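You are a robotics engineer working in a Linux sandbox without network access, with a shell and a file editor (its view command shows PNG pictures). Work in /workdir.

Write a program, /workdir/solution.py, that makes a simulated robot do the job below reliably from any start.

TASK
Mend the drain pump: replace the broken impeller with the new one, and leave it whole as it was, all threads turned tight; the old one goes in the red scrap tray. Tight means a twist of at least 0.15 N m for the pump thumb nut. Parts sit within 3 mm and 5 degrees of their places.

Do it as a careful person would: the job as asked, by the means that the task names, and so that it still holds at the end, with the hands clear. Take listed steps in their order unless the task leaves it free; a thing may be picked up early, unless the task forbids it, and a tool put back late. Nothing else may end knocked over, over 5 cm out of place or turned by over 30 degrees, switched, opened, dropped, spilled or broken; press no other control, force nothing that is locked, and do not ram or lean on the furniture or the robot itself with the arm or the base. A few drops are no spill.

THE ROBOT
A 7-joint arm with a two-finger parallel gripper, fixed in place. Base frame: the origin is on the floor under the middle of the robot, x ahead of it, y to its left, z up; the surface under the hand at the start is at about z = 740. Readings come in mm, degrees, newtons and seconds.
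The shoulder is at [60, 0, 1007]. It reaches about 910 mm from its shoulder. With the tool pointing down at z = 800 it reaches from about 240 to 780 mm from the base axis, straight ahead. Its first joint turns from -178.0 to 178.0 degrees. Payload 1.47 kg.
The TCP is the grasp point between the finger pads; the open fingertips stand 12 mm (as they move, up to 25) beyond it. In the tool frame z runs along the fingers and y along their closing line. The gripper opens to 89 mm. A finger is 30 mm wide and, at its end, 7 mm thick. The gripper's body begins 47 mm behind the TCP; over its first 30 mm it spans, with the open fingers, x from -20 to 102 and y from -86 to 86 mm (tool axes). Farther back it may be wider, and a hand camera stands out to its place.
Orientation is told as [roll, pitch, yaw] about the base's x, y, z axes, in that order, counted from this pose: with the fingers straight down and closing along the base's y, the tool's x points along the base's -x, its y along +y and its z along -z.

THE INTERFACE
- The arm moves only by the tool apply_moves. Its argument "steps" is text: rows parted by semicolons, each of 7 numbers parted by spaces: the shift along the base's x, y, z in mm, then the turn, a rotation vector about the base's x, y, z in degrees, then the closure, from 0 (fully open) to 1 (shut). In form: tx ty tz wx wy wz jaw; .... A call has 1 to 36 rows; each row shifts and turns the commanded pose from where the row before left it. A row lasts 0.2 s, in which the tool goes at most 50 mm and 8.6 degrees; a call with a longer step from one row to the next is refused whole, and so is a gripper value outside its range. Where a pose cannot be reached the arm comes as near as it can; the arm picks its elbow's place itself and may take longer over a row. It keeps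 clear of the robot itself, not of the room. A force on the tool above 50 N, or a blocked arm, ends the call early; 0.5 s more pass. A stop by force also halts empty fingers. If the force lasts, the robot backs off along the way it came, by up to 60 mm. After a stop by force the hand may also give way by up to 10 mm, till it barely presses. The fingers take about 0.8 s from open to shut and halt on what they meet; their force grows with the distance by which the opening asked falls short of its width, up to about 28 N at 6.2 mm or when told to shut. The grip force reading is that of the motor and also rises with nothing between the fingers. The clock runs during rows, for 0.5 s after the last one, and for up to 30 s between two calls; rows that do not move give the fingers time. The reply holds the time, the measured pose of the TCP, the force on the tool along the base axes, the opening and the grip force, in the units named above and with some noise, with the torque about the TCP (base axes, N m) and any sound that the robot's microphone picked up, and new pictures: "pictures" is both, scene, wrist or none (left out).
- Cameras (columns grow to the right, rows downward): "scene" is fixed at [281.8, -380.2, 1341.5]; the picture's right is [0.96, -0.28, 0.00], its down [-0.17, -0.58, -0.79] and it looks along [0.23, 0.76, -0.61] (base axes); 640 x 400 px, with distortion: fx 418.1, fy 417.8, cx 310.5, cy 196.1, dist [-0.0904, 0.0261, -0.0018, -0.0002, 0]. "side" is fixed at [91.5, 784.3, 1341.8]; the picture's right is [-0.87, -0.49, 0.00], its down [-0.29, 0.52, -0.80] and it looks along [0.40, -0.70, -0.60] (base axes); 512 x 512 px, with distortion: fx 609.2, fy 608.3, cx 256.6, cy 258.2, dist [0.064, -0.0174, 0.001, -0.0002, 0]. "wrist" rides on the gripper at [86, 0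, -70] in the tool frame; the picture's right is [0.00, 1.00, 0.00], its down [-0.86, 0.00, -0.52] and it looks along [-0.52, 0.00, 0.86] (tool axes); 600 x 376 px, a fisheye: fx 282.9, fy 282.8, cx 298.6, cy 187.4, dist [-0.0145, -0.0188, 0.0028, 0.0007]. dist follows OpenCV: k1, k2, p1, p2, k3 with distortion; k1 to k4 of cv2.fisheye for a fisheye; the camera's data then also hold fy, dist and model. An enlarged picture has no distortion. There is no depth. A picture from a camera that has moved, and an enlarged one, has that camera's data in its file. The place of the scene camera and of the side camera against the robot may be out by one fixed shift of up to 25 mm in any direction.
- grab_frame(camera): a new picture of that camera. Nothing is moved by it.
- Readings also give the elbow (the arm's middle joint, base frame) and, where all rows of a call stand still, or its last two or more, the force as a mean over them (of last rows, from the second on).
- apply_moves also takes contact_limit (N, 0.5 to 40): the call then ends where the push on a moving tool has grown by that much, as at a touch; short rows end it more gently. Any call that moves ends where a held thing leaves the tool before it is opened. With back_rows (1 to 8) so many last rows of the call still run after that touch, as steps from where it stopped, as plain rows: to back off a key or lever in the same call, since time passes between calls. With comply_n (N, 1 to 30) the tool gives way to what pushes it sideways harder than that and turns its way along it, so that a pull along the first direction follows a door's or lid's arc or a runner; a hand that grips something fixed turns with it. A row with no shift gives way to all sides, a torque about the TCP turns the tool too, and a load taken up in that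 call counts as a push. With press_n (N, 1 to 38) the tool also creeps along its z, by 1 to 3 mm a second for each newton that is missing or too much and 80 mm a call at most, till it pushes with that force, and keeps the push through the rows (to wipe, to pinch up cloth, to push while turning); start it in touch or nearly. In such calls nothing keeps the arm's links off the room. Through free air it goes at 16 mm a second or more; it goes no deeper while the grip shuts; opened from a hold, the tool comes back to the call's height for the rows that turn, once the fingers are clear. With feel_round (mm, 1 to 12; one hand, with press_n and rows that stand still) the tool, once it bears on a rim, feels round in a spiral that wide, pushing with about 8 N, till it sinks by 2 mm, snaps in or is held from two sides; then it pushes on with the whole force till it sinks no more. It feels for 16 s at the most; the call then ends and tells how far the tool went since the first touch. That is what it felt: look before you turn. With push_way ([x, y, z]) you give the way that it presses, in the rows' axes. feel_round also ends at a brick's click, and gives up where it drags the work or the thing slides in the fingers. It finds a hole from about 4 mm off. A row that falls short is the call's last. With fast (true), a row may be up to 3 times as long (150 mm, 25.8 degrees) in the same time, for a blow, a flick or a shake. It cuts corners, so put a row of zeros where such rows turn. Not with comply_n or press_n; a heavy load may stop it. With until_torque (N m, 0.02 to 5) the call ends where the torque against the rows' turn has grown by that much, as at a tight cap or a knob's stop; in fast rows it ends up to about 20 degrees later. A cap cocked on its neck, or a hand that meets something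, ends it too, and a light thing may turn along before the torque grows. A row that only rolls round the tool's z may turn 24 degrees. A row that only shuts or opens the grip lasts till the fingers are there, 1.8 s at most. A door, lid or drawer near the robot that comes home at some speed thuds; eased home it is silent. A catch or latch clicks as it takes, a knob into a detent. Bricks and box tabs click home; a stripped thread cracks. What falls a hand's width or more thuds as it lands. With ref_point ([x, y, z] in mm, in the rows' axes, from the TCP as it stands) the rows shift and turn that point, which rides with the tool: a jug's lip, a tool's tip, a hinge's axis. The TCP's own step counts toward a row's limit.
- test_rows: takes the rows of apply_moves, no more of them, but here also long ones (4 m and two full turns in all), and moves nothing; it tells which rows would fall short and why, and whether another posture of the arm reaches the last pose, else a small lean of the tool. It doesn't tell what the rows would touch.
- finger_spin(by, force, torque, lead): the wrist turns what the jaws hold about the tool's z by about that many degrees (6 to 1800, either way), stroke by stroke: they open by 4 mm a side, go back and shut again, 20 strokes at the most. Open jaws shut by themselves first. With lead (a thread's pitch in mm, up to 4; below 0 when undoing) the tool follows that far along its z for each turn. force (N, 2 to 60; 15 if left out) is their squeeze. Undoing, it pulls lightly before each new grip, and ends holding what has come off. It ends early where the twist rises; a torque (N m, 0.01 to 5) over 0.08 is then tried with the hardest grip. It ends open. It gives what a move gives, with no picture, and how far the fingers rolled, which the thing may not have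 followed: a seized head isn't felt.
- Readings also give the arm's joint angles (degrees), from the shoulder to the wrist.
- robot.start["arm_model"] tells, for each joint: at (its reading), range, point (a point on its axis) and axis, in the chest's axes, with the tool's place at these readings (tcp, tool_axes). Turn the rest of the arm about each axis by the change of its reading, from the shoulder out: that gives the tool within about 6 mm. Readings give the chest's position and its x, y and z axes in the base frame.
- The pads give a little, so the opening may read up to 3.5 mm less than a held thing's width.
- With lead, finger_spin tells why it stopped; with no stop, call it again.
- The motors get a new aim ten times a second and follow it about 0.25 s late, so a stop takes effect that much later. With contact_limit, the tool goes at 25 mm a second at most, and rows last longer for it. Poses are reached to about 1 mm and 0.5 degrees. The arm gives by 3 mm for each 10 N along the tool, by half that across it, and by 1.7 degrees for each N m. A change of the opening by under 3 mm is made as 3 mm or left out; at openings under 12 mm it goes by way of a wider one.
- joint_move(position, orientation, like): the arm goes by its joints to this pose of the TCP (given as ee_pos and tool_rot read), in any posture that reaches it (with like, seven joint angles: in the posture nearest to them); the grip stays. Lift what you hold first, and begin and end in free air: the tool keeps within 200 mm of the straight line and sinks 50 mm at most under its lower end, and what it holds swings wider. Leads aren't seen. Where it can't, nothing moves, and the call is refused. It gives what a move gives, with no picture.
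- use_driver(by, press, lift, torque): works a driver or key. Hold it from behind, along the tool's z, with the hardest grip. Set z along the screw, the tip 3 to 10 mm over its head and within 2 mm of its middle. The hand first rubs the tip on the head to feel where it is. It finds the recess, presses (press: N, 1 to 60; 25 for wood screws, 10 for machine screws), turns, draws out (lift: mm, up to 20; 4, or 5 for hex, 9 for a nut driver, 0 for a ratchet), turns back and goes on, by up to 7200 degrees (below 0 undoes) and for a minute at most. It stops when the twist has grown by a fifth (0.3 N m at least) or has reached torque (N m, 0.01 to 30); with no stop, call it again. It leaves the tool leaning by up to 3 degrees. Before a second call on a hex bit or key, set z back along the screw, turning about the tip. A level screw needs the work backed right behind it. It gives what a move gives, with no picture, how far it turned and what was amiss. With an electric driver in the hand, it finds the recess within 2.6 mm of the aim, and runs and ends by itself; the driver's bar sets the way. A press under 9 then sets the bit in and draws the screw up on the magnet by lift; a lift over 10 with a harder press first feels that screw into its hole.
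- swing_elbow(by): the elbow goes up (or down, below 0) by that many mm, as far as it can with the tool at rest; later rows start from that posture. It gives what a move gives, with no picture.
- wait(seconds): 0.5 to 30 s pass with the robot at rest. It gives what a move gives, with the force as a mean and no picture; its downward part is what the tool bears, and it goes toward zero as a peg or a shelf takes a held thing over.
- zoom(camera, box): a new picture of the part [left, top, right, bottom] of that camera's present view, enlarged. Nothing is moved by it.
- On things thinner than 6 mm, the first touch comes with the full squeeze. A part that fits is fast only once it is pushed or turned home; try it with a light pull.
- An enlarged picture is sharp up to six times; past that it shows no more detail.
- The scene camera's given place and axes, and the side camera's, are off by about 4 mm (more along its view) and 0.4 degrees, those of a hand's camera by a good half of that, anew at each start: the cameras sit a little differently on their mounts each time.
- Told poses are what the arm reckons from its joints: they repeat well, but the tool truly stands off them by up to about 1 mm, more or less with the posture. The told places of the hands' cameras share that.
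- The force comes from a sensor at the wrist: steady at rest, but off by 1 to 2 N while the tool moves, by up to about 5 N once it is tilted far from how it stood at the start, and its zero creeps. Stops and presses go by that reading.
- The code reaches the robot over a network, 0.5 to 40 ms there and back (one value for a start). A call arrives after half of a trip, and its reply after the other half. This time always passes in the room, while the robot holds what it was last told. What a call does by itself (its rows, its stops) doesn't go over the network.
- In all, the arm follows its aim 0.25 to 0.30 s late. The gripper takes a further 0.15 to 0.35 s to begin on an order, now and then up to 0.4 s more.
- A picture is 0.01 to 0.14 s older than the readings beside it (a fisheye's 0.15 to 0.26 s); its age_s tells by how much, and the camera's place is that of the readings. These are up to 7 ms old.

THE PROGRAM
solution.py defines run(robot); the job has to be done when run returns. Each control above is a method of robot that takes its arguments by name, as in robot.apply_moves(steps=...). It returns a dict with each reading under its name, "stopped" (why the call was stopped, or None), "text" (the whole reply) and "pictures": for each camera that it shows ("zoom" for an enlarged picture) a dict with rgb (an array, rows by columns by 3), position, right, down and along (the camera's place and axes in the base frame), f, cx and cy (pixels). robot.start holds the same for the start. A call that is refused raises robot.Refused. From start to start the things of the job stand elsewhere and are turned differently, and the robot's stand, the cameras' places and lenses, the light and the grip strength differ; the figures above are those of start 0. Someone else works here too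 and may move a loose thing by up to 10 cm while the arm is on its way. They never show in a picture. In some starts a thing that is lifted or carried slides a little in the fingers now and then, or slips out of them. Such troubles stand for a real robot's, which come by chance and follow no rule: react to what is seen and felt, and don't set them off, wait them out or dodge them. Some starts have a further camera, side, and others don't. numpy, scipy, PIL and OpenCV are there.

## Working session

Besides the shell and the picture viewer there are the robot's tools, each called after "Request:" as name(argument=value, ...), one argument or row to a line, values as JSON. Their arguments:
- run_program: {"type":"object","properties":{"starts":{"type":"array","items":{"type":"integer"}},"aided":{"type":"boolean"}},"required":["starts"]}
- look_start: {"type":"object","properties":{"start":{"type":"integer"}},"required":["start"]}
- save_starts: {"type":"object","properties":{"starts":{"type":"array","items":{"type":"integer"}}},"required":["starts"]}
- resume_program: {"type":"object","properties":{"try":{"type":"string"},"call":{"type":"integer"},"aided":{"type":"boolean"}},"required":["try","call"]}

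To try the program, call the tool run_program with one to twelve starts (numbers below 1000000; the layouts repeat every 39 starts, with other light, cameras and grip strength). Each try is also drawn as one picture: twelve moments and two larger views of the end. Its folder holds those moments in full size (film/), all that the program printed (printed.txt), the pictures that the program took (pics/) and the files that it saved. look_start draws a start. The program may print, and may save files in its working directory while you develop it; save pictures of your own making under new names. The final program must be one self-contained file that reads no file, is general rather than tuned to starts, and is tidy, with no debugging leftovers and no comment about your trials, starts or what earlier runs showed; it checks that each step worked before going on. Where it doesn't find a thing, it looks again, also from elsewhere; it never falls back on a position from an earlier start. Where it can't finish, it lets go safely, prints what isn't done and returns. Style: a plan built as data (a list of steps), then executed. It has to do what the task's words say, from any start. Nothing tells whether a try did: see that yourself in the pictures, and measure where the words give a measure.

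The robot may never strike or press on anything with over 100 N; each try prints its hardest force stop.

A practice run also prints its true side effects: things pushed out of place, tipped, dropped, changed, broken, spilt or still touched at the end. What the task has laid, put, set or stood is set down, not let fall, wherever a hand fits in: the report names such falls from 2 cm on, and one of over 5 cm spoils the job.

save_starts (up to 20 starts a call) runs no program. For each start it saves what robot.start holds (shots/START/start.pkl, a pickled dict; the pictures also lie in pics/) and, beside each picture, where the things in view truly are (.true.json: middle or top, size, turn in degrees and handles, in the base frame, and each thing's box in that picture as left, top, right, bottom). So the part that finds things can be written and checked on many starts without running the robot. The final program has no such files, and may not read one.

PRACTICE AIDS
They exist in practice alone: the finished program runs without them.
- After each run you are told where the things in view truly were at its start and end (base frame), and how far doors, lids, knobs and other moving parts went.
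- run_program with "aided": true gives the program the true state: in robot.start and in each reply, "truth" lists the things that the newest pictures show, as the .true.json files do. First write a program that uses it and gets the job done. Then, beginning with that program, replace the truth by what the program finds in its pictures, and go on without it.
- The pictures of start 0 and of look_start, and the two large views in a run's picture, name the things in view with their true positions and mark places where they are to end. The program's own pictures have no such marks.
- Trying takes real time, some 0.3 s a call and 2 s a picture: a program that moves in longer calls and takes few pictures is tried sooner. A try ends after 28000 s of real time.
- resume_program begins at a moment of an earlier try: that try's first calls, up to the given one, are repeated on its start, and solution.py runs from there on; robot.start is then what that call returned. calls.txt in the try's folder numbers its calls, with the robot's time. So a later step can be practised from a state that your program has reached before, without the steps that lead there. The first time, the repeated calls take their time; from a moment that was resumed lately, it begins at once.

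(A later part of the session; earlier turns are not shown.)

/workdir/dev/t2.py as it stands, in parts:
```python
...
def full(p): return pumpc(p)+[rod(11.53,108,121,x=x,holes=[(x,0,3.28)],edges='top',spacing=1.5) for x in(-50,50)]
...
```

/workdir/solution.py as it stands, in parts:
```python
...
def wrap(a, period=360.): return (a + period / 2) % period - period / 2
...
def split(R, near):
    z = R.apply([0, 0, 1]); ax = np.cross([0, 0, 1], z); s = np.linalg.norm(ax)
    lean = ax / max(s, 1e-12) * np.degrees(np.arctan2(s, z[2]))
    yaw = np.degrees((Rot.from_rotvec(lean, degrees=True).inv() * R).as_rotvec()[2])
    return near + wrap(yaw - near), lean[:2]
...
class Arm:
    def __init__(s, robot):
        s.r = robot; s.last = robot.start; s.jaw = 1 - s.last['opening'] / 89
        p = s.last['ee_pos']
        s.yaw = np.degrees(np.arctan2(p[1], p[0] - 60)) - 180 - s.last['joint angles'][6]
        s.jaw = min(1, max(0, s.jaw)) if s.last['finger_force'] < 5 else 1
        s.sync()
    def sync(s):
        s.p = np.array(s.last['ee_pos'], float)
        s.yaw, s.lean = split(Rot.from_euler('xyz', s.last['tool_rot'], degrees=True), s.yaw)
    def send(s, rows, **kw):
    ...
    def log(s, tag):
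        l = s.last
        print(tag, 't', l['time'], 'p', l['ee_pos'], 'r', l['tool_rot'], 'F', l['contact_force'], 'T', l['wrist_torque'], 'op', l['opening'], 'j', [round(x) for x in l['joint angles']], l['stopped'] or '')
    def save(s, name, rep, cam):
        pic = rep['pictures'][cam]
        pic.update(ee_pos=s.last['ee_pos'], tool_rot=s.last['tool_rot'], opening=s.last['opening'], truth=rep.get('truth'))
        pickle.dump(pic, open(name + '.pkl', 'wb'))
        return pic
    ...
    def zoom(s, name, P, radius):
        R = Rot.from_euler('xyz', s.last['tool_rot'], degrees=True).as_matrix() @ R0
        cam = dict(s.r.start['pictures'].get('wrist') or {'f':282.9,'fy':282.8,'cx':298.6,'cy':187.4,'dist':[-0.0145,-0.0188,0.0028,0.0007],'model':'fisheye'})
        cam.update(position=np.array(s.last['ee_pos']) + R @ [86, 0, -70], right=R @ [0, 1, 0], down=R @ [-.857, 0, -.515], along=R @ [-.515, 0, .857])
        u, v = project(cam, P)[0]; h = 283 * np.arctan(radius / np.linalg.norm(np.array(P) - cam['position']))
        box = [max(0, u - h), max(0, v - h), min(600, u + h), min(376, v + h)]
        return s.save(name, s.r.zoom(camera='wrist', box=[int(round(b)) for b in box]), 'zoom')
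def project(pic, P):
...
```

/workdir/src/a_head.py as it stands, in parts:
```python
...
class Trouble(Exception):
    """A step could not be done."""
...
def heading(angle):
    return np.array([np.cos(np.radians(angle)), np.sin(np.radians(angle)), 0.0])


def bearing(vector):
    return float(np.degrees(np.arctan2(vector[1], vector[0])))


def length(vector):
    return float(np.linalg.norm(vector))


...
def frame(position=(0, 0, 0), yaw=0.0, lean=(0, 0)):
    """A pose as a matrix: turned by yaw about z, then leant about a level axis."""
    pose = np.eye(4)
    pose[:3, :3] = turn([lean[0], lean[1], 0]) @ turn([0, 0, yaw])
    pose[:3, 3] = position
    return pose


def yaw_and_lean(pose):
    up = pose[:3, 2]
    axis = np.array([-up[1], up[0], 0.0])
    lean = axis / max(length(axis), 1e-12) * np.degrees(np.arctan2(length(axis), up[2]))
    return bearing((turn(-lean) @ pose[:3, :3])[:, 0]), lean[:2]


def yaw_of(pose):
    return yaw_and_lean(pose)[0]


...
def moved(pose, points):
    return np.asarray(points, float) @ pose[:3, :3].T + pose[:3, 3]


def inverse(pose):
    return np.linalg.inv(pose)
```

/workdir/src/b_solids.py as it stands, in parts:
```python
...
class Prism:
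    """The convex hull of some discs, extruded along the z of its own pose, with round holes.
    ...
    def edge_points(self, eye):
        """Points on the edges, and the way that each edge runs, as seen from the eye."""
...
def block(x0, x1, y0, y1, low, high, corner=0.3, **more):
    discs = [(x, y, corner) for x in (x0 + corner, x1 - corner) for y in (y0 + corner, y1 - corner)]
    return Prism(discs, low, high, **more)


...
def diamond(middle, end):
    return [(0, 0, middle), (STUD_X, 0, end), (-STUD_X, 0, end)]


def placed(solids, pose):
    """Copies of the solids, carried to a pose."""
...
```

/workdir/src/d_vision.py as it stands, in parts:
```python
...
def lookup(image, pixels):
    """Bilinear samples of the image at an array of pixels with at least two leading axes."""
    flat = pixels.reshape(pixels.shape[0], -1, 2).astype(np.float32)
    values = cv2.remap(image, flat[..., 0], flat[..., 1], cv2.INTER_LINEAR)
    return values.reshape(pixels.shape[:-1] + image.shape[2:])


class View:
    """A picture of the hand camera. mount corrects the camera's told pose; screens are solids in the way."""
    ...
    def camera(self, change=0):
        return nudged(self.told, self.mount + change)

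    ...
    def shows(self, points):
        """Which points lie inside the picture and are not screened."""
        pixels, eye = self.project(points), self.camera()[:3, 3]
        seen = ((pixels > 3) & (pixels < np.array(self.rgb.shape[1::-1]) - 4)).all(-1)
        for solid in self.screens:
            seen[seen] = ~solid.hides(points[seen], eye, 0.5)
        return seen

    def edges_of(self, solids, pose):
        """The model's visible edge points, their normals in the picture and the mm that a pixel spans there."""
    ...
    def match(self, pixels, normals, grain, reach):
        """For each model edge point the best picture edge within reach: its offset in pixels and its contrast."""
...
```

```bash
cd /workdir/src; cat > c_parts.py <<'E'
# ---------------------------------------------------------------- the pump's parts and the hand
# Each part's origin is at the middle of its foot. The pump's x runs along its studs, its outlet points to -y.

STUD_X, STUD_TOP, SHAFT_TOP = 50.0, 115.0, 80.0
TRAY_FLOOR, TRAY_RIM = 4.0, 14.0
OUTLET_AXIS = frame((0, 0, 12.5), lean=(90, 0))

MOTOR = [
    block(-84.6, 84.6, -54.5, 54.5, 0, 6.3, edges='top', spacing=4),
    block(-33, 33, -30.2, 30.2, 6, 45.2, corner=2, edges='top', spacing=4),
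    block(-23, 23, 30.2, 51.3, 6, 40.4, corner=3, edges='top', spacing=3),
    Prism(diamond(34, 12), 54.6, 62, edges='top'),
    rod(21.9, 62, 66.1, edges='top'),
    rod(3, 66, SHAFT_TOP - 1, spacing=1),
    *[rod(6.5, 62, 88, x=x, spacing=1.5) for x in (-STUD_X, STUD_X)],
    *[rod(3, 88, STUD_TOP - 1, x=x, spacing=1) for x in (-STUD_X, STUD_X)],
]
HOUSING = [
    rod(29.15, 0, 32, holes=[(0, 0, 23.96)], edges='top foot sides'),
    *[Prism([(x, 0, 9.1), (0.68 * x, 0, 9.1)], 26, 32, holes=[(x, 0, 3.43)], edges='top', spacing=1.2)
      for x in (-STUD_X, STUD_X)],
    rod(9.5, 27, 48, pose=OUTLET_AXIS, edges='sides'),
    rod(9.8, 48, 54, pose=OUTLET_AXIS, edges='top'),
]
COVER = [
    Prism(diamond(29.15, 10.08), 0, 6, holes=[(x, 0, 3.44) for x in (-STUD_X, STUD_X)], edges='top foot'),
    rod(12, 6, 27, edges=''),
    rod(13.2, 27, 29, edges=''),
    rod(11.95, 29, 34.1, holes=[(0, 0, 8.93)], edges='top', spacing=1.5),
]
NUT = [
    rod(7, 0, 9, edges=''),
    rod(11.53, 9, 21, holes=[(0, 0, 3.28)], edges='top sides', spacing=1.5),
]


def impeller(vanes):
    return [
        rod(20, 0, 3.5, edges='top foot'),
        rod(7.5, 3.5, 22.15, spacing=1.2),
        *[block(6, 19.4, -0.95, 0.95, 3.5, 13.3, edges='top', spacing=1.2, pose=frame(yaw=yaw)) for yaw in vanes],
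    ]


def finger_reach(opening):
    """How far the fingertips stand beyond the TCP."""
    return float(np.interp(opening, [0, 18, 27, 36, 44, 62, 89], [24.5, 25.2, 24.9, 24.4, 23.7, 20.7, 12.0]))


def fingers(opening):
    """The fingers and their links in the hand's frame, whose z points up the tool and whose -x is the camera's side."""
    gap, tip = opening / 2, -finger_reach(opening)
    solids = [block(-15, 15, gap, gap + 8, tip, 47, edges='foot'),
              block(-13, 13, gap + 8, gap + 16, tip + 16, 47, edges='foot'),
              block(-18, 18, gap + 6, gap + 32, tip + 38, 47, edges='foot'),
              block(-18, 18, gap + 6, 86, tip + 52, 60, edges='foot')]
    return solids + placed(solids, frame(yaw=180))


CAMERA_BRACKET = block(-46, 20, -45, 45, 51, 55)
HAND_BODY = block(-102, 20, -86, 86, 47, 300, corner=10)


E
cat > e_arm.py <<'E'
# ---------------------------------------------------------------- the arm

SHOULDER = np.array([60.0, 0.0, 1007.0])
WRIST_REACH = 640.0
FULL_OPENING = 89.0


def outward(position):
    return bearing(np.asarray(position) - SHOULDER)


def easy_yaw(position):
    """The hand's yaw at which the last joint is in the middle of its range: the camera points away from the robot."""
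    return outward(position) - 180


def wrist_turn(hand):
    return wrap(yaw_of(hand) - easy_yaw(hand[:3, 3]))


def lean_out(position, angle):
    """The lean that points the fingers away from the robot."""
    return angle * heading(outward(position) - 90)[:2]


def spare_reach(hand):
    """How much farther the arm could stretch at this pose of the hand."""
    up = hand[:3, 2]
    away = hand[:3, 3] + 247 * up - SHOULDER
    across = away - up * (away @ up)
    return WRIST_REACH - length(away - 76 * across / length(across))


class Arm:
    """Moves the hand. Every move starts from the pose that was last measured."""

    def __init__(self, robot):
        self.robot, self.reply = robot, robot.start
        self.jaw = float(np.clip(1 - self.opening / FULL_OPENING, 0, 1))
        self.width_held = None
        self.mount = np.zeros(6)
        self.lens = robot.grab_frame(camera='wrist')['pictures']['wrist']
        self.camera_in_hand = inverse(self.hand) @ View(self.lens, self.mount).told

    @property
    def hand(self):
        pose = frame(self.reply['ee_pos'])
        pose[:3, :3] = Rotation.from_euler('xyz', self.reply['tool_rot'], degrees=True).as_matrix()
        return pose

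    @property
    def position(self):
        return np.array(self.reply['ee_pos'], float)

    @property
    def force(self):
        return np.array(self.reply.get('mean force', self.reply['contact_force']), float)

    @property
    def opening(self):
        return self.reply['opening']

    def send(self, rows, rest=0, **stops):
        """Run rows of shift and turn, then some at rest. Returns why they were stopped, if they were."""
        rows = [*rows, *[np.zeros(6)] * rest]
        for first in range(0, len(rows), 36):
            text = '; '.join(' '.join(f'{v:.4f}' for v in (*row, self.jaw)) for row in rows[first:first + 36])
            self.reply = self.robot.apply_moves(steps=text, **stops)
            if self.width_held and self.opening < self.width_held - 4:
                self.width_held = None
                raise Dropped
            if self.reply['stopped']:
                return self.reply['stopped']
        return None

    def rows_to(self, goal, stride):
        """Rows to a pose, turning the hand the way that keeps the last joint within its range."""
        start, (yaw, lean), (goal_yaw, goal_lean) = self.position, yaw_and_lean(self.hand), yaw_and_lean(goal)
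        wound = easy_yaw(start) - self.reply['joint angles'][6]
        yaw, goal_yaw = wound + wrap(yaw - wound), easy_yaw(goal[:3, 3]) + wrist_turn(goal)
        shift, spin, tip = goal[:3, 3] - start, goal_yaw - yaw, goal_lean - lean
        count = int(max(length(shift) / stride, np.hypot(spin, length(tip)) / 8)) + 1
        turns = [frame(yaw=yaw + spin * k / count, lean=lean + tip * k / count)[:3, :3] for k in range(count + 1)]
        return [[*shift / count, *Rotation.from_matrix(after @ before.T).as_rotvec(degrees=True)]
                for before, after in zip(turns, turns[1:])]

    def go(self, goal, stride=40.0, rest=1):
        """Move through free air."""
        for _ in range(3):
            stopped = self.send(self.rows_to(goal, stride), rest)
            if length(self.position - goal[:3, 3]) < 4 and abs(wrap(yaw_of(self.hand) - yaw_of(goal))) < 3:
                return
            if stopped and length(self.force) > 10:
                break
        raise Trouble(f'the hand did not get to {np.round(goal[:3, 3])}')

    def go_exactly(self, goal, within=0.25):
        """Move through free air, then correct till the hand stands true in x and y."""
        for attempt in range(7):
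            miss = self.position - goal[:3, 3]
            turned = Rotation.from_matrix(self.hand[:3, :3] @ goal[:3, :3].T).magnitude()
            if length(miss[:2]) < within + 0.03 * attempt and abs(miss[2]) < 1 and np.degrees(turned) < 0.35:
                return
            self.send(self.rows_to(goal, 10.0), rest=1)

    def shift(self, by, stride=10.0, rest=0, **stops):
        count = int(length(by) / stride) + 1
        return self.send([[*np.divide(by, count), 0, 0, 0]] * count, rest, **stops)

    def roll(self, by, rise=0.0, stride=23.0, **stops):
        count = int(abs(by) / stride) + 1
        return self.send([[0, 0, rise / count, 0, 0, by / count]] * count, **stops)

    def rise_to(self, height, stride=40.0):
        if self.position[2] < height - 2:
            self.shift([0, 0, height - self.position[2]], stride)

    def open_to(self, opening):
        self.jaw, self.width_held = float(np.clip(1 - opening / FULL_OPENING, 0, 1)), None
        self.send([], rest=1)

    def grip(self, width):
        """Shut the fingers. Returns whether they hold something of that width."""
        self.jaw = 1.0
        self.send([], rest=1)
        self.send([], rest=2)
        self.width_held = width if -3.5 < self.opening - width < 2 else None
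        return self.width_held is not None

    def screens(self):
        return placed([*fingers(self.opening), CAMERA_BRACKET], self.hand)

    def look(self):
        return View(self.robot.grab_frame(camera='wrist')['pictures']['wrist'], self.mount, self.screens())

    def look_at(self, points):
        """An enlarged picture of the part of the view that holds the points."""
        whole = View(self.lens, self.mount)
        whole.told = self.hand @ self.camera_in_hand
        pixels, size = whole.project(points), self.lens['rgb'].shape[1::-1]
        low, high = pixels.min(0) - 6, pixels.max(0) + 6
        low = np.clip(low, 0, np.subtract(size, 40))
        high = np.clip(high, low + 40, size)
        reply = self.robot.zoom(camera='wrist', box=[int(v) for v in (*low, *high)])
        return View(reply['pictures']['zoom'], self.mount, self.screens())


E
cat > ../dev/hooks.py <<'E'


# ======== development hooks (not part of the final program)
import pickle as _pk, json as _js, time as _tm, traceback as _tb
_n = [0]; _truth = {}; _log = open('log.txt', 'w')
def note(*a): print(*a, file=_log); _log.flush()
class _Spy:
    def __init__(s, r): s._r = r; s.start = r.start; s.Refused = r.Refused; s.last = r.start; s._keep(r.start)
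    def _keep(s, rep):
        for t in rep.get('truth') or []:
            if 'centre' in t and 'nut' not in t['name']: _truth[t['name']] = t
    def __getattr__(s, name):
        def call(**kw):
            rep = getattr(s._r, name)(**kw); s._keep(rep)
            if name in ('grab_frame', 'zoom'):
                for cam, pic in rep['pictures'].items():
                    d = {k: v for k, v in pic.items() if k != 'rgb'}
                    d.update(jpg=cv2.imencode('.jpg', pic['rgb'][:, :, ::-1], [1, 97, cv2.IMWRITE_JPEG_SAMPLING_FACTOR, cv2.IMWRITE_JPEG_SAMPLING_FACTOR_444])[1], ee_pos=s.last['ee_pos'], tool_rot=s.last['tool_rot'], opening=s.last['opening'], truth=rep.get('truth'), mount=_arm[0].mount if _arm else np.zeros(6))
                    _pk.dump(d, open('v%03d.pkl' % _n[0], 'wb')); note('  PIC v%03d' % _n[0], cam, [(t['name'][-7:], t['centre'], t['yaw'], t['tilt']) for t in rep.get('truth') or [] if 'centre' in t and 'tray' not in t['name'] and 'leaf' not in t['name']] or ''); _n[0] += 1
            else:
                s.last = rep
                extra = [l for l in rep['text'].split('\n') if not l.startswith(('time', 'ee_pos', 'tool_rot', 'contact_f', 'wrist_t', 'opening', 'finger_f', 'joint', 'elbow', 'chest', 'mean force'))]
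                R = np.array([r.split() for r in kw['steps'].split(';')], float) if 'steps' in kw else None
                what = '%dx %s j%.2f' % (len(R), np.round(R[:, :6].sum(0), 1).tolist(), R[-1, 6]) if R is not None else name
                note('  t%.1f' % rep['time'], what, {k: v for k, v in kw.items() if k != 'steps'} or '', '->', rep['ee_pos'], rep['tool_rot'], 'F', rep.get('mean force', rep['contact_force']), 'T', rep['wrist_torque'], 'op', rep['opening'], 'j', [round(x) for x in rep['joint angles']], extra or '')
            return rep
        return call
_arm = []
_init = Arm.__init__
def _spy_init(s, robot): _init(s, robot); _arm.append(s)
Arm.__init__ = _spy_init
_run = run
def run(robot):
    try: _run(_Spy(robot))
    except Exception: print(_tb.format_exc()[-900:])
    finally: _js.dump(_truth, open('truth.json', 'w')); _log.close()
E
cat > ../dev/x1.py <<'E'
def run(robot):
    arm = Arm(robot)
    arm.rise_to(1090)
    for az in (55, 20, -15):
        p = SHOULDER + 430 * heading(az) + [0, 0, 83]
        for lean in ((10, 38) if az != 20 else (38, 10)):
            arm.go(frame(p, easy_yaw(p), lean_out(p, lean)), rest=2)
            arm.look()
    c = np.array(_truth['new impeller']['centre'])
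    # far look at the impeller
    for lean in range(0, 50, 5):
        h = frame((0,0,0), easy_yaw(c), lean_out(c, lean)); h[:3, 3] = c + h[:3, :3] @ [0, 0, 130]
        if spare_reach(h) > 5: break
    arm.go(frame(arm.position, yaw_of(arm.hand)))
    arm.go(h, rest=2); arm.look()
    arm.look_at(c + 130 * np.array([heading(a) for a in range(0, 360, 30)]))
    print('impeller', c, 'lean', lean, 'spare', round(spare_reach(h)), [round(j) for j in arm.reply['joint angles']])
E
cd ..; cat src/{a_head,b_solids,c_parts,d_vision,e_arm}.py dev/x1.py dev/hooks.py > solution.py; python3 -c "import solution"; rm -f log.txt
```

```text
(no output)
```

Request:
run_program(
  starts=[39,41,47,70,45,62],
  aided=true,
)

```text
start 39: the program ran to its end; ended at 21 s after 18 calls; force stops 0; side effects: none; picture: runs/016_start39/film.png
truly, at the start (base frame, mm): pump motor middle [523.0, 233.0, 797.0], turned -46.0 degrees; pump housing middle [514.0, 224.0, 818.0], turned -46.0 degrees; pump cover middle [523.0, 233.0, 851.0], turned -46.0 degrees; new impeller middle [449.0, 479.0, 755.0], turned 124.0 degrees; pump thumb nut middle [488.0, 269.0, 850.0], turned -46.0 degrees; pump thumb nut middle [558.0, 197.0, 850.0], turned -46.0 degrees; red scrap tray top [466.0, 45.0, 744.0], turned -84.0 degrees; parts tray middle [435.0, 483.0, 747.0], turned -86.0 degrees
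truly, at the end (base frame, mm): pump motor middle [523.0, 233.0, 797.0], turned -46.0 degrees; pump housing middle [514.0, 224.0, 818.0], turned -46.0 degrees; pump cover middle [523.0, 233.0, 851.0], turned -46.0 degrees; new impeller middle [449.0, 479.0, 755.0], turned 124.0 degrees; pump thumb nut middle [488.0, 269.0, 850.0], turned -46.0 degrees; pump thumb nut middle [558.0, 197.0, 850.0], turned -46.0 degrees; red scrap tray top [466.0, 45.0, 744.0], turned -84.0 degrees; parts tray middle [435.0, 483.0, 747.0], turned -86.0 degrees; leaflet middle [737.0, 191.0, 873.0], turned -89.0 degrees
impeller [449. 479. 755.] lean 0 spare 85 [45, 33, 8, 86, -5, 62, 3]

start 41: the program ran to its end; ended at 21 s after 16 calls; force stops 0; side effects: none; picture: runs/016_start41/film.png
truly, at the start (base frame, mm): pump motor middle [527.0, 365.0, 797.0], turned -139.0 degrees; pump housing middle [519.0, 375.0, 818.0], turned -139.0 degrees; pump cover middle [527.0, 366.0, 851.0], turned -139.0 degrees; new impeller middle [600.0, 654.0, 755.0], turned -34.0 degrees; pump thumb nut middle [565.0, 399.0, 850.0], turned -139.0 degrees; pump thumb nut middle [490.0, 332.0, 850.0], turned -139.0 degrees; red scrap tray top [543.0, 133.0, 744.0], turned -112.0 degrees
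truly, at the end (base frame, mm): pump motor middle [527.0, 365.0, 797.0], turned -139.0 degrees; pump housing middle [519.0, 375.0, 818.0], turned -139.0 degrees; pump cover middle [527.0, 366.0, 851.0], turned -139.0 degrees; new impeller middle [600.0, 654.0, 755.0], turned -34.0 degrees; pump thumb nut middle [565.0, 399.0, 850.0], turned -139.0 degrees; pump thumb nut middle [490.0, 332.0, 850.0], turned -139.0 degrees; red scrap tray top [543.0, 133.0, 744.0], turned -112.0 degrees; parts tray middle [604.0, 639.0, 747.0], turned -92.0 degrees; leaflet middle [853.0, 309.0, 873.0], turned -93.0 degrees; white t-shirt middle [914.0, 844.0, 779.0], its own corners (two of the hem, then the upper outer ends) [[793.0, 852.0, 747.0], [941.0, 833.0, 746.0], [920.0, 901.0, 746.0], [877.0, 868.0, 751.0]], the middle of its top edge [872.0, 870.0, 771.0], 18% lying open; small grey basket middle [910.0, 840.0, 770.0], turned 0.0 degrees
Traceback (most recent call last):
  File "solution.py", line 584, in run
    try: _run(_Spy(robot))
         ~~~~^^^^^^^^^^^^^
  File "solution.py", line 548, in run
    arm.go(h, rest=2); arm.look()
                       ~~~~~~~~^^
  File "solution.py", line 520, in look
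    return View(self.robot.grab_frame(camera='wrist')['pictures']['wrist'], self.mount, self.screens())
                ~~~~~~~~~~~~~~~~~~~~~^^^^^^^^^^^^^^^^
  File "solution.py", line 569, in call
    _pk.dump(d, open('v%03d.pkl' % _n[0], 'wb')); note('  PIC v%03d' % _n[0], cam, [(t['name'][-7:], t['centre'], t['yaw'], t['tilt']) for t in rep.get('truth') or [] if 'centre' in t and 'tray' not in t['name'] and 'leaf' not in t['name']] or ''); _n[0] += 1
                                                                                                                  ~^^^^^^^
KeyError: 'yaw'

start 47: the program ran to its end; ended at 23 s after 16 calls; force stops 0; side effects: none; picture: runs/016_start47/film.png
truly, at the start (base frame, mm): pump motor middle [692.0, 249.0, 797.0], turned -110.0 degrees; pump housing middle [681.0, 253.0, 818.0], turned -110.0 degrees; pump cover middle [692.0, 249.0, 851.0], turned -110.0 degrees; new impeller middle [677.0, 563.0, 755.0], turned -112.0 degrees; pump thumb nut middle [709.0, 296.0, 850.0], turned -110.0 degrees; pump thumb nut middle [675.0, 202.0, 850.0], turned -110.0 degrees; red scrap tray top [658.0, 28.0, 744.0], turned -77.0 degrees
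truly, at the end (base frame, mm): pump motor middle [692.0, 249.0, 797.0], turned -110.0 degrees; pump housing middle [681.0, 253.0, 818.0], turned -110.0 degrees; pump cover middle [692.0, 249.0, 851.0], turned -110.0 degrees; new impeller middle [677.0, 563.0, 755.0], turned -112.0 degrees; pump thumb nut middle [709.0, 296.0, 850.0], turned -110.0 degrees; pump thumb nut middle [675.0, 202.0, 850.0], turned -110.0 degrees; red scrap tray top [658.0, 28.0, 744.0], turned -77.0 degrees; parts tray middle [623.0, 526.0, 747.0], turned -79.0 degrees; leaflet middle [894.0, 253.0, 873.0], turned -89.0 degrees; white t-shirt middle [964.0, 744.0, 779.0], its own corners (two of the hem, then the upper outer ends) [[843.0, 752.0, 747.0], [991.0, 733.0, 746.0], [970.0, 801.0, 746.0], [927.0, 768.0, 751.0]], the middle of its top edge [922.0, 770.0, 771.0], 18% lying open; small grey basket middle [960.0, 740.0, 770.0], turned 0.0 degrees
Traceback (most recent call last):
  File "solution.py", line 584, in run
    try: _run(_Spy(robot))
         ~~~~^^^^^^^^^^^^^
  File "solution.py", line 548, in run
    arm.go(h, rest=2); arm.look()
                       ~~~~~~~~^^
  File "solution.py", line 520, in look
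    return View(self.robot.grab_frame(camera='wrist')['pictures']['wrist'], self.mount, self.screens())
                ~~~~~~~~~~~~~~~~~~~~~^^^^^^^^^^^^^^^^
  File "solution.py", line 569, in call
    _pk.dump(d, open('v%03d.pkl' % _n[0], 'wb')); note('  PIC v%03d' % _n[0], cam, [(t['name'][-7:], t['centre'], t['yaw'], t['tilt']) for t in rep.get('truth') or [] if 'centre' in t and 'tray' not in t['name'] and 'leaf' not in t['name']] or ''); _n[0] += 1
                                                                                                                  ~^^^^^^^
KeyError: 'yaw'

start 70: the program ran to its end; ended at 21 s after 17 calls; force stops 0; side effects: none; picture: runs/016_start70/film.png
truly, at the start (base frame, mm): pump motor middle [532.0, 390.0, 797.0], turned -68.0 degrees; pump housing middle [520.0, 385.0, 818.0], turned -68.0 degrees; pump cover middle [532.0, 390.0, 851.0], turned -68.0 degrees; new impeller middle [577.0, 687.0, 755.0], turned 117.0 degrees; pump thumb nut middle [514.0, 436.0, 850.0], turned -68.0 degrees; pump thumb nut middle [551.0, 343.0, 850.0], turned -68.0 degrees; red scrap tray top [582.0, 168.0, 744.0], turned -106.0 degrees
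truly, at the end (base frame, mm): pump motor middle [532.0, 390.0, 797.0], turned -68.0 degrees; pump housing middle [520.0, 385.0, 818.0], turned -68.0 degrees; pump cover middle [532.0, 390.0, 851.0], turned -68.0 degrees; new impeller middle [577.0, 687.0, 755.0], turned 117.0 degrees; pump thumb nut middle [514.0, 436.0, 850.0], turned -68.0 degrees; pump thumb nut middle [551.0, 343.0, 850.0], turned -68.0 degrees; red scrap tray top [582.0, 168.0, 744.0], turned -106.0 degrees; parts tray middle [581.0, 688.0, 747.0], turned -107.0 degrees; leaflet middle [880.0, 415.0, 873.0], turned -90.0 degrees
impeller [577. 687. 755.] lean 25 spare 6 [51, 62, 5, 47, -6, 47, 2]

start 45: the program ran to its end; ended at 21 s after 17 calls; force stops 0; side effects: none; picture: runs/016_start45/film.png
truly, at the start (base frame, mm): pump motor middle [577.0, 274.0, 797.0], turned -77.0 degrees; pump housing middle [565.0, 271.0, 818.0], turned -77.0 degrees; pump cover middle [577.0, 274.0, 851.0], turned -77.0 degrees; new impeller middle [678.0, 549.0, 755.0], turned 79.0 degrees; pump thumb nut middle [566.0, 323.0, 850.0], turned -77.0 degrees; pump thumb nut middle [588.0, 225.0, 850.0], turned -77.0 degrees; red scrap tray top [683.0, 72.0, 744.0], turned -63.0 degrees
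truly, at the end (base frame, mm): pump motor middle [577.0, 274.0, 797.0], turned -77.0 degrees; pump housing middle [565.0, 271.0, 818.0], turned -77.0 degrees; pump cover middle [577.0, 274.0, 851.0], turned -77.0 degrees; new impeller middle [678.0, 549.0, 755.0], turned 79.0 degrees; pump thumb nut middle [566.0, 323.0, 850.0], turned -77.0 degrees; pump thumb nut middle [588.0, 225.0, 850.0], turned -77.0 degrees; red scrap tray top [683.0, 72.0, 744.0], turned -63.0 degrees; parts tray middle [642.0, 557.0, 747.0], turned -69.0 degrees; leaflet middle [928.0, 348.0, 873.0], turned -94.0 degrees
impeller [678. 549. 755.] lean 20 spare 9 [46, 59, -10, 49, 10, 53, -4]

start 62: the program ran to its end; ended at 21 s after 16 calls; force stops 0; side effects: none; picture: runs/016_start62/film.png
truly, at the start (base frame, mm): pump motor middle [555.0, 337.0, 797.0], turned -123.0 degrees; pump housing middle [545.0, 343.0, 818.0], turned -123.0 degrees; pump cover middle [555.0, 337.0, 851.0], turned -123.0 degrees; new impeller middle [602.0, 643.0, 755.0], turned -131.0 degrees; pump thumb nut middle [582.0, 379.0, 850.0], turned -123.0 degrees; pump thumb nut middle [528.0, 295.0, 850.0], turned -123.0 degrees; red scrap tray top [590.0, 129.0, 744.0], turned -64.0 degrees
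truly, at the end (base frame, mm): pump motor middle [555.0, 337.0, 797.0], turned -123.0 degrees; pump housing middle [545.0, 343.0, 818.0], turned -123.0 degrees; pump cover middle [555.0, 337.0, 851.0], turned -123.0 degrees; new impeller middle [602.0, 643.0, 755.0], turned -131.0 degrees; pump thumb nut middle [582.0, 379.0, 850.0], turned -123.0 degrees; pump thumb nut middle [528.0, 295.0, 850.0], turned -123.0 degrees; red scrap tray top [590.0, 129.0, 744.0], turned -64.0 degrees; parts tray middle [566.0, 630.0, 747.0], turned -101.0 degrees; leaflet middle [849.0, 418.0, 873.0], turned -96.0 degrees; white t-shirt middle [914.0, 844.0, 779.0], its own corners (two of the hem, then the upper outer ends) [[793.0, 852.0, 747.0], [941.0, 833.0, 746.0], [920.0, 901.0, 746.0], [877.0, 868.0, 751.0]], the middle of its top edge [872.0, 870.0, 771.0], 18% lying open; small grey basket middle [910.0, 840.0, 770.0], turned 0.0 degrees
Traceback (most recent call last):
  File "solution.py", line 584, in run
    try: _run(_Spy(robot))
         ~~~~^^^^^^^^^^^^^
  File "solution.py", line 548, in run
    arm.go(h, rest=2); arm.look()
                       ~~~~~~~~^^
  File "solution.py", line 520, in look
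    return View(self.robot.grab_frame(camera='wrist')['pictures']['wrist'], self.mount, self.screens())
                ~~~~~~~~~~~~~~~~~~~~~^^^^^^^^^^^^^^^^
  File "solution.py", line 569, in call
    _pk.dump(d, open('v%03d.pkl' % _n[0], 'wb')); note('  PIC v%03d' % _n[0], cam, [(t['name'][-7:], t['centre'], t['yaw'], t['tilt']) for t in rep.get('truth') or [] if 'centre' in t and 'tray' not in t['name'] and 'leaf' not in t['name']] or ''); _n[0] += 1
                                                                                                                  ~^^^^^^^
KeyError: 'yaw'
```

```bash
cd /workdir; sed -i "s/if 'centre' in t and 'tray' not in t\['name'\] and 'leaf' not in t\['name'\]\]/if 'centre' in t and ('pump' in t['name'] or 'impeller' in t['name'])]/" dev/hooks.py
cat > dev/lib.py <<'E'
import pickle, numpy as np, cv2, sys, glob, json, os, time
for f in sorted(glob.glob('/workdir/src/*.py')): exec(compile(open(f).read(), f, 'exec'))
def load(f):
    d = pickle.load(open(f, 'rb'))
    if 'jpg' in d: d['rgb'] = np.ascontiguousarray(cv2.imdecode(d['jpg'], 1)[:, :, ::-1])
    return d
def hand_of(d):
    h = frame(d['ee_pos']); h[:3, :3] = Rotation.from_euler('xyz', d['tool_rot'], degrees=True).as_matrix(); return h
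def view(f, mount=None):
    d = load(f)
    return View(d, d.get('mount', np.zeros(6)) if mount is None else mount, placed([*fingers(d['opening']), CAMERA_BRACKET], hand_of(d)))
def bgr(v): return np.ascontiguousarray(v.rgb[:, :, ::-1])
def draw(view, solids, pose, im=None, scale=1., col=(0,255,0), reach=0.5):
    if im is None: im=cv2.resize(bgr(view),None,fx=scale,fy=scale,interpolation=cv2.INTER_CUBIC)
    pts,n,g=view.edges_of(solids,pose)
    if len(pts)<1: return im
    px=view.project(moved(pose,pts)); off,st=view.match(px,n,g,reach)
    for p,o,s,gg in zip(px,off,st,g):
        ok=abs(o*gg)<0.45 and s>0.2
        cv2.circle(im,tuple(np.round(((p+.5)*scale-.5)*16).astype(int)),16,col if ok else (255,0,255),-1,cv2.LINE_AA,4)
    return im
def label(im, t): cv2.putText(im, t, (4, 14), 0, .45, (0, 255, 255), 1); return im
def sheet(ims,cols,out='/workdir/view/a.jpg',size=None):
    if size: ims=[cv2.resize(i,None,fx=size/max(i.shape[:2]),fy=size/max(i.shape[:2]),interpolation=cv2.INTER_AREA) for i in ims]
    H=max(i.shape[0] for i in ims); W=max(i.shape[1] for i in ims)
    ims=[cv2.copyMakeBorder(i,0,H-i.shape[0],0,W-i.shape[1],0) for i in ims]
    while len(ims)%cols: ims.append(np.zeros_like(ims[0]))
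    cv2.imwrite(out,np.vstack([np.hstack(ims[i:i+cols]) for i in range(0,len(ims),cols)]),[1,90])
E
cat > dev/t3.py <<'E'
exec(open('dev/lib.py').read())
ims=[]
for d in sorted(glob.glob('runs/016_*')):
    vs=[view(f'{d}/v{i:03d}.pkl') for i in range(1,7)]
    xs=np.arange(1100,100,-4.); ys=np.arange(1000,-500,-4.)
    G=np.stack([*np.meshgrid(xs,ys,indexing='ij'),np.full((len(xs),len(ys)),740.)],-1)
    st=[]
    t0=time.time()
    for v in vs:
        seen=v.shows(G); e=v.camera()[:3,3]; r=np.linalg.norm(G[...,:2]-e[:2],axis=-1)/(e[2]-740)
        c=lookup(v.rgb,v.project(G)).astype(float); c[~(seen&(r<1.5))]=np.nan; st.append(c)
    m=np.nan_to_num(np.nanmedian(st,0)); print(time.time()-t0)
    ims.append(label(np.ascontiguousarray(m[:,:,::-1].astype(np.uint8)),d[5:]))
    s=m.sum(2)+1; g=(m[...,1]-m[...,0])/s; g2=(2*m[...,1]-m[...,0]-m[...,2])/s
    for q in (g,g2): ims.append(cv2.applyColorMap(np.clip((q+.02)*255/.17,0,255).astype(np.uint8),cv2.COLORMAP_JET))
sheet(ims,3)
v=view('runs/016_start70/v008.pkl'); v0=view('runs/016_start70/v007.pkl'); o=[]
for w in (v0,v):
    im=bgr(w); C=w.camera()[:3,3]
    for s in w.screens:
        p=s.edge_points(C)[0]
        for q in w.project(p): cv2.circle(im,tuple(np.clip(q,-9,999).astype(int)),1,(0,255,255),-1)
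    o.append(im)
sheet(o,2,'view/b.jpg')
E
python3 dev/t3.py 2>&1 | grep -v -i -e warn -e nanmedian
```

```text
3.8744752407073975
3.5970637798309326
3.7672104835510254
3.8136026859283447
3.615103006362915
3.5409586429595947
```

View /workdir/view/a.jpg

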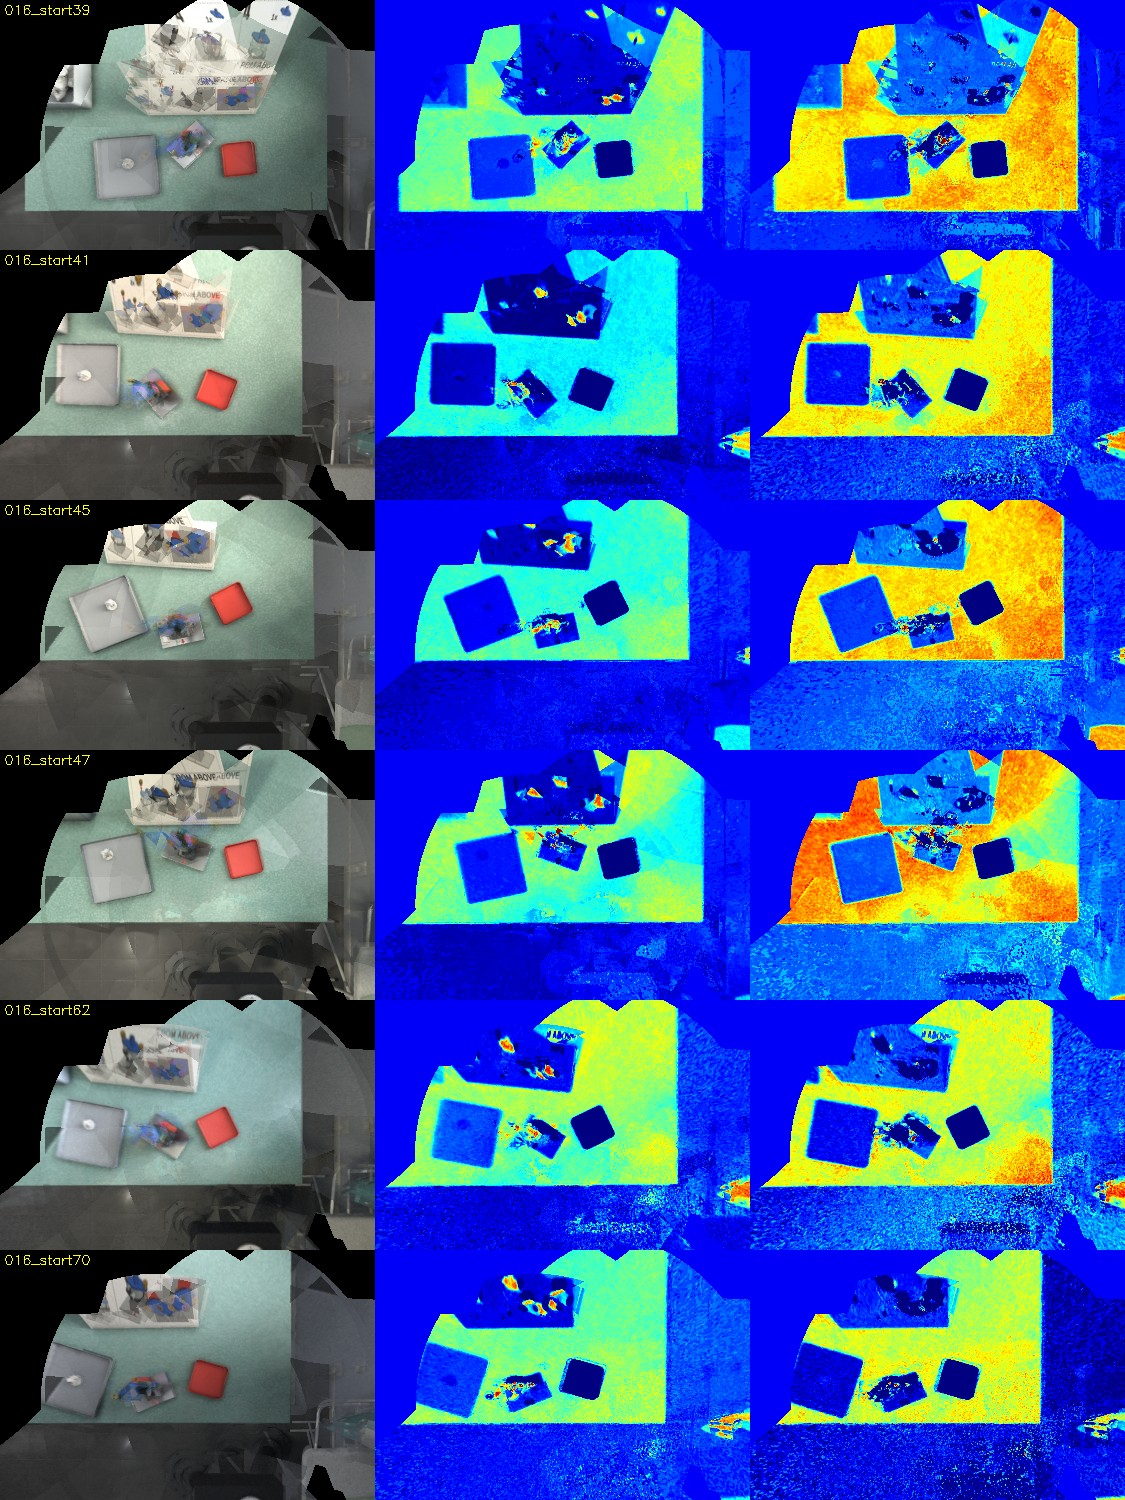

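View /workdir/view/b.jpg

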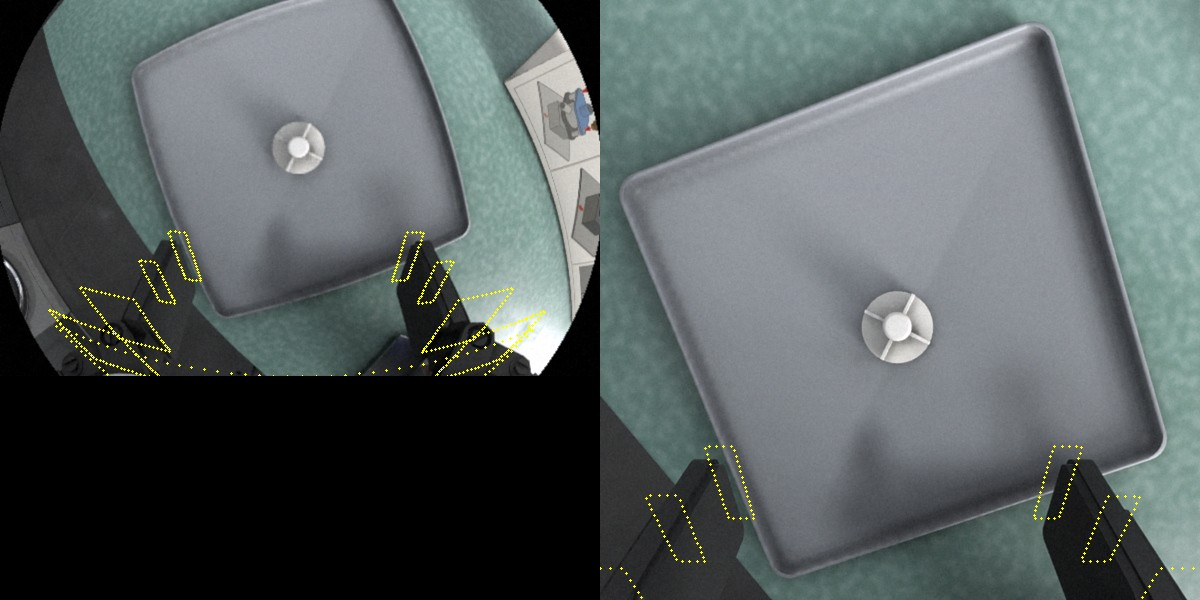

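```bash
cd /workdir; python3 - <<'E'
exec(open('dev/lib.py').read())
ims=[]
for d in sorted(glob.glob('runs/016_*')):
    p=load(d+'/v001.pkl'); v=view(d+'/v001.pkl'); c=inverse(hand_of(p))@v.told
    print(d,np.round(c[:3,3],1),np.round(c[:3,2],3),p['f'],p['cx'],p['cy'],p['rgb'].shape,p['dist'])
    ims.append(label(bgr(v),d))
sheet(ims,3,size=500)
E
cut -c1-260 runs/016_start70/log.txt | grep -v PIC
```

```text
runs/016_start39 [-85.9  -0.9  69.4] [ 0.517  0.    -0.856] 282.9 298.6 187.4 (376, 600, 3) [-0.0145 -0.0188  0.0028  0.0007]
runs/016_start41 [-86.   -0.4  69.2] [ 0.517 -0.001 -0.856] 282.9 298.6 187.4 (376, 600, 3) [-0.0145 -0.0188  0.0028  0.0007]
runs/016_start45 [-86.1  -0.   69.5] [ 0.517 -0.003 -0.856] 282.9 298.6 187.4 (376, 600, 3) [-0.0145 -0.0188  0.0028  0.0007]
runs/016_start47 [-85.7   0.7  69.3] [ 0.517 -0.001 -0.856] 282.9 298.6 187.4 (376, 600, 3) [-0.0145 -0.0188  0.0028  0.0007]
runs/016_start62 [-85.5  -0.8  69.8] [ 0.519  0.001 -0.855] 282.9 298.6 187.4 (376, 600, 3) [-0.0145 -0.0188  0.0028  0.0007]
runs/016_start70 [-85.9   0.6  69.3] [ 0.517  0.002 -0.856] 282.9 298.6 187.4 (376, 600, 3) [-0.0145 -0.0188  0.0028  0.0007]
  t4.2 18x [-37.1, 230.6, -34.5, 14.5, 3.3, -124.3] j0.00  -> [306.8, 352.2, 1088.8] [0.1, 10.1, -124.9] F [0.24, 0.2, -0.07] T [0.01, 0.0, 0.01] op 88.7 j [46, -18, 7, 118, 2, 70, -2] 
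  t6.0 6x [-0.2, 0.0, 1.2, 22.9, -15.9, -0.1] j0.00  -> [306.8, 352.0, 1090.4] [0.0, 38.0, -124.9] F [0.65, -0.22, 0.13] T [0.05, 0.05, 0.06] op 88.7 j [50, -36, 4, 145, 6, 34, -4] 
  t8.4 9x [157.3, -204.9, -0.4, -0.6, -0.4, -35.1] j0.00  -> [464.8, 146.2, 1089.6] [0.0, 37.8, -160.0] F [1.3, -0.14, 0.21] T [-0.02, 0.11, -0.01] op 88.7 j [24, -36, -4, 145, -4, 34, 3] 
  t10.2 6x [-0.7, 0.9, 0.4, -9.5, 26.1, 0.0] j0.00  -> [462.7, 148.3, 1090.2] [0.0, 10.2, -160.0] F [0.05, -0.1, 0.17] T [-0.01, 0.01, 0.01] op 88.7 j [26, -18, -4, 118, -2, 70, 2] 
  t12.6 9x [12.6, -259.6, -0.2, -0.2, 0.2, -35.0] j0.00  -> [475.9, -112.6, 1090.0] [-0.1, 9.9, 164.9] F [0.39, -0.26, 0.18] T [-0.04, 0.01, -0.01] op 88.7 j [10, -19, -21, 117, -8, 71, 6] 
  t14.4 6x [-0.6, 1.3, 0.0, -7.4, -27.1, 0.1] j0.00  -> [475.5, -111.0, 1089.9] [0.0, 38.1, 164.8] F [1.16, 0.34, 0.61] T [-0.02, 0.17, -0.06] op 88.7 j [4, -38, -16, 144, -20, 35, 15] 
  t16.2 6x [0.0, 0.0, 0.0, 10.0, 36.8, 0.0] j0.00  -> [475.6, -110.7, 1090.3] [0.0, 0.2, 164.8] F [-0.1, 0.1, 0.0] T [-0.01, -0.01, 0.01] op 88.7 j [10, -10, -22, 107, -4, 82, 4] 
  t21.2 22x [68.4, 753.8, -217.5, 11.1, -26.5, 66.1] j0.00  -> [543.4, 643.3, 872.4] [-0.3, 24.8, -127.1] F [0.54, 0.19, 0.06] T [0.02, 0.05, 0.01] op 88.7 j [51, 62, 5, 47, -6, 47, 2] 
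```

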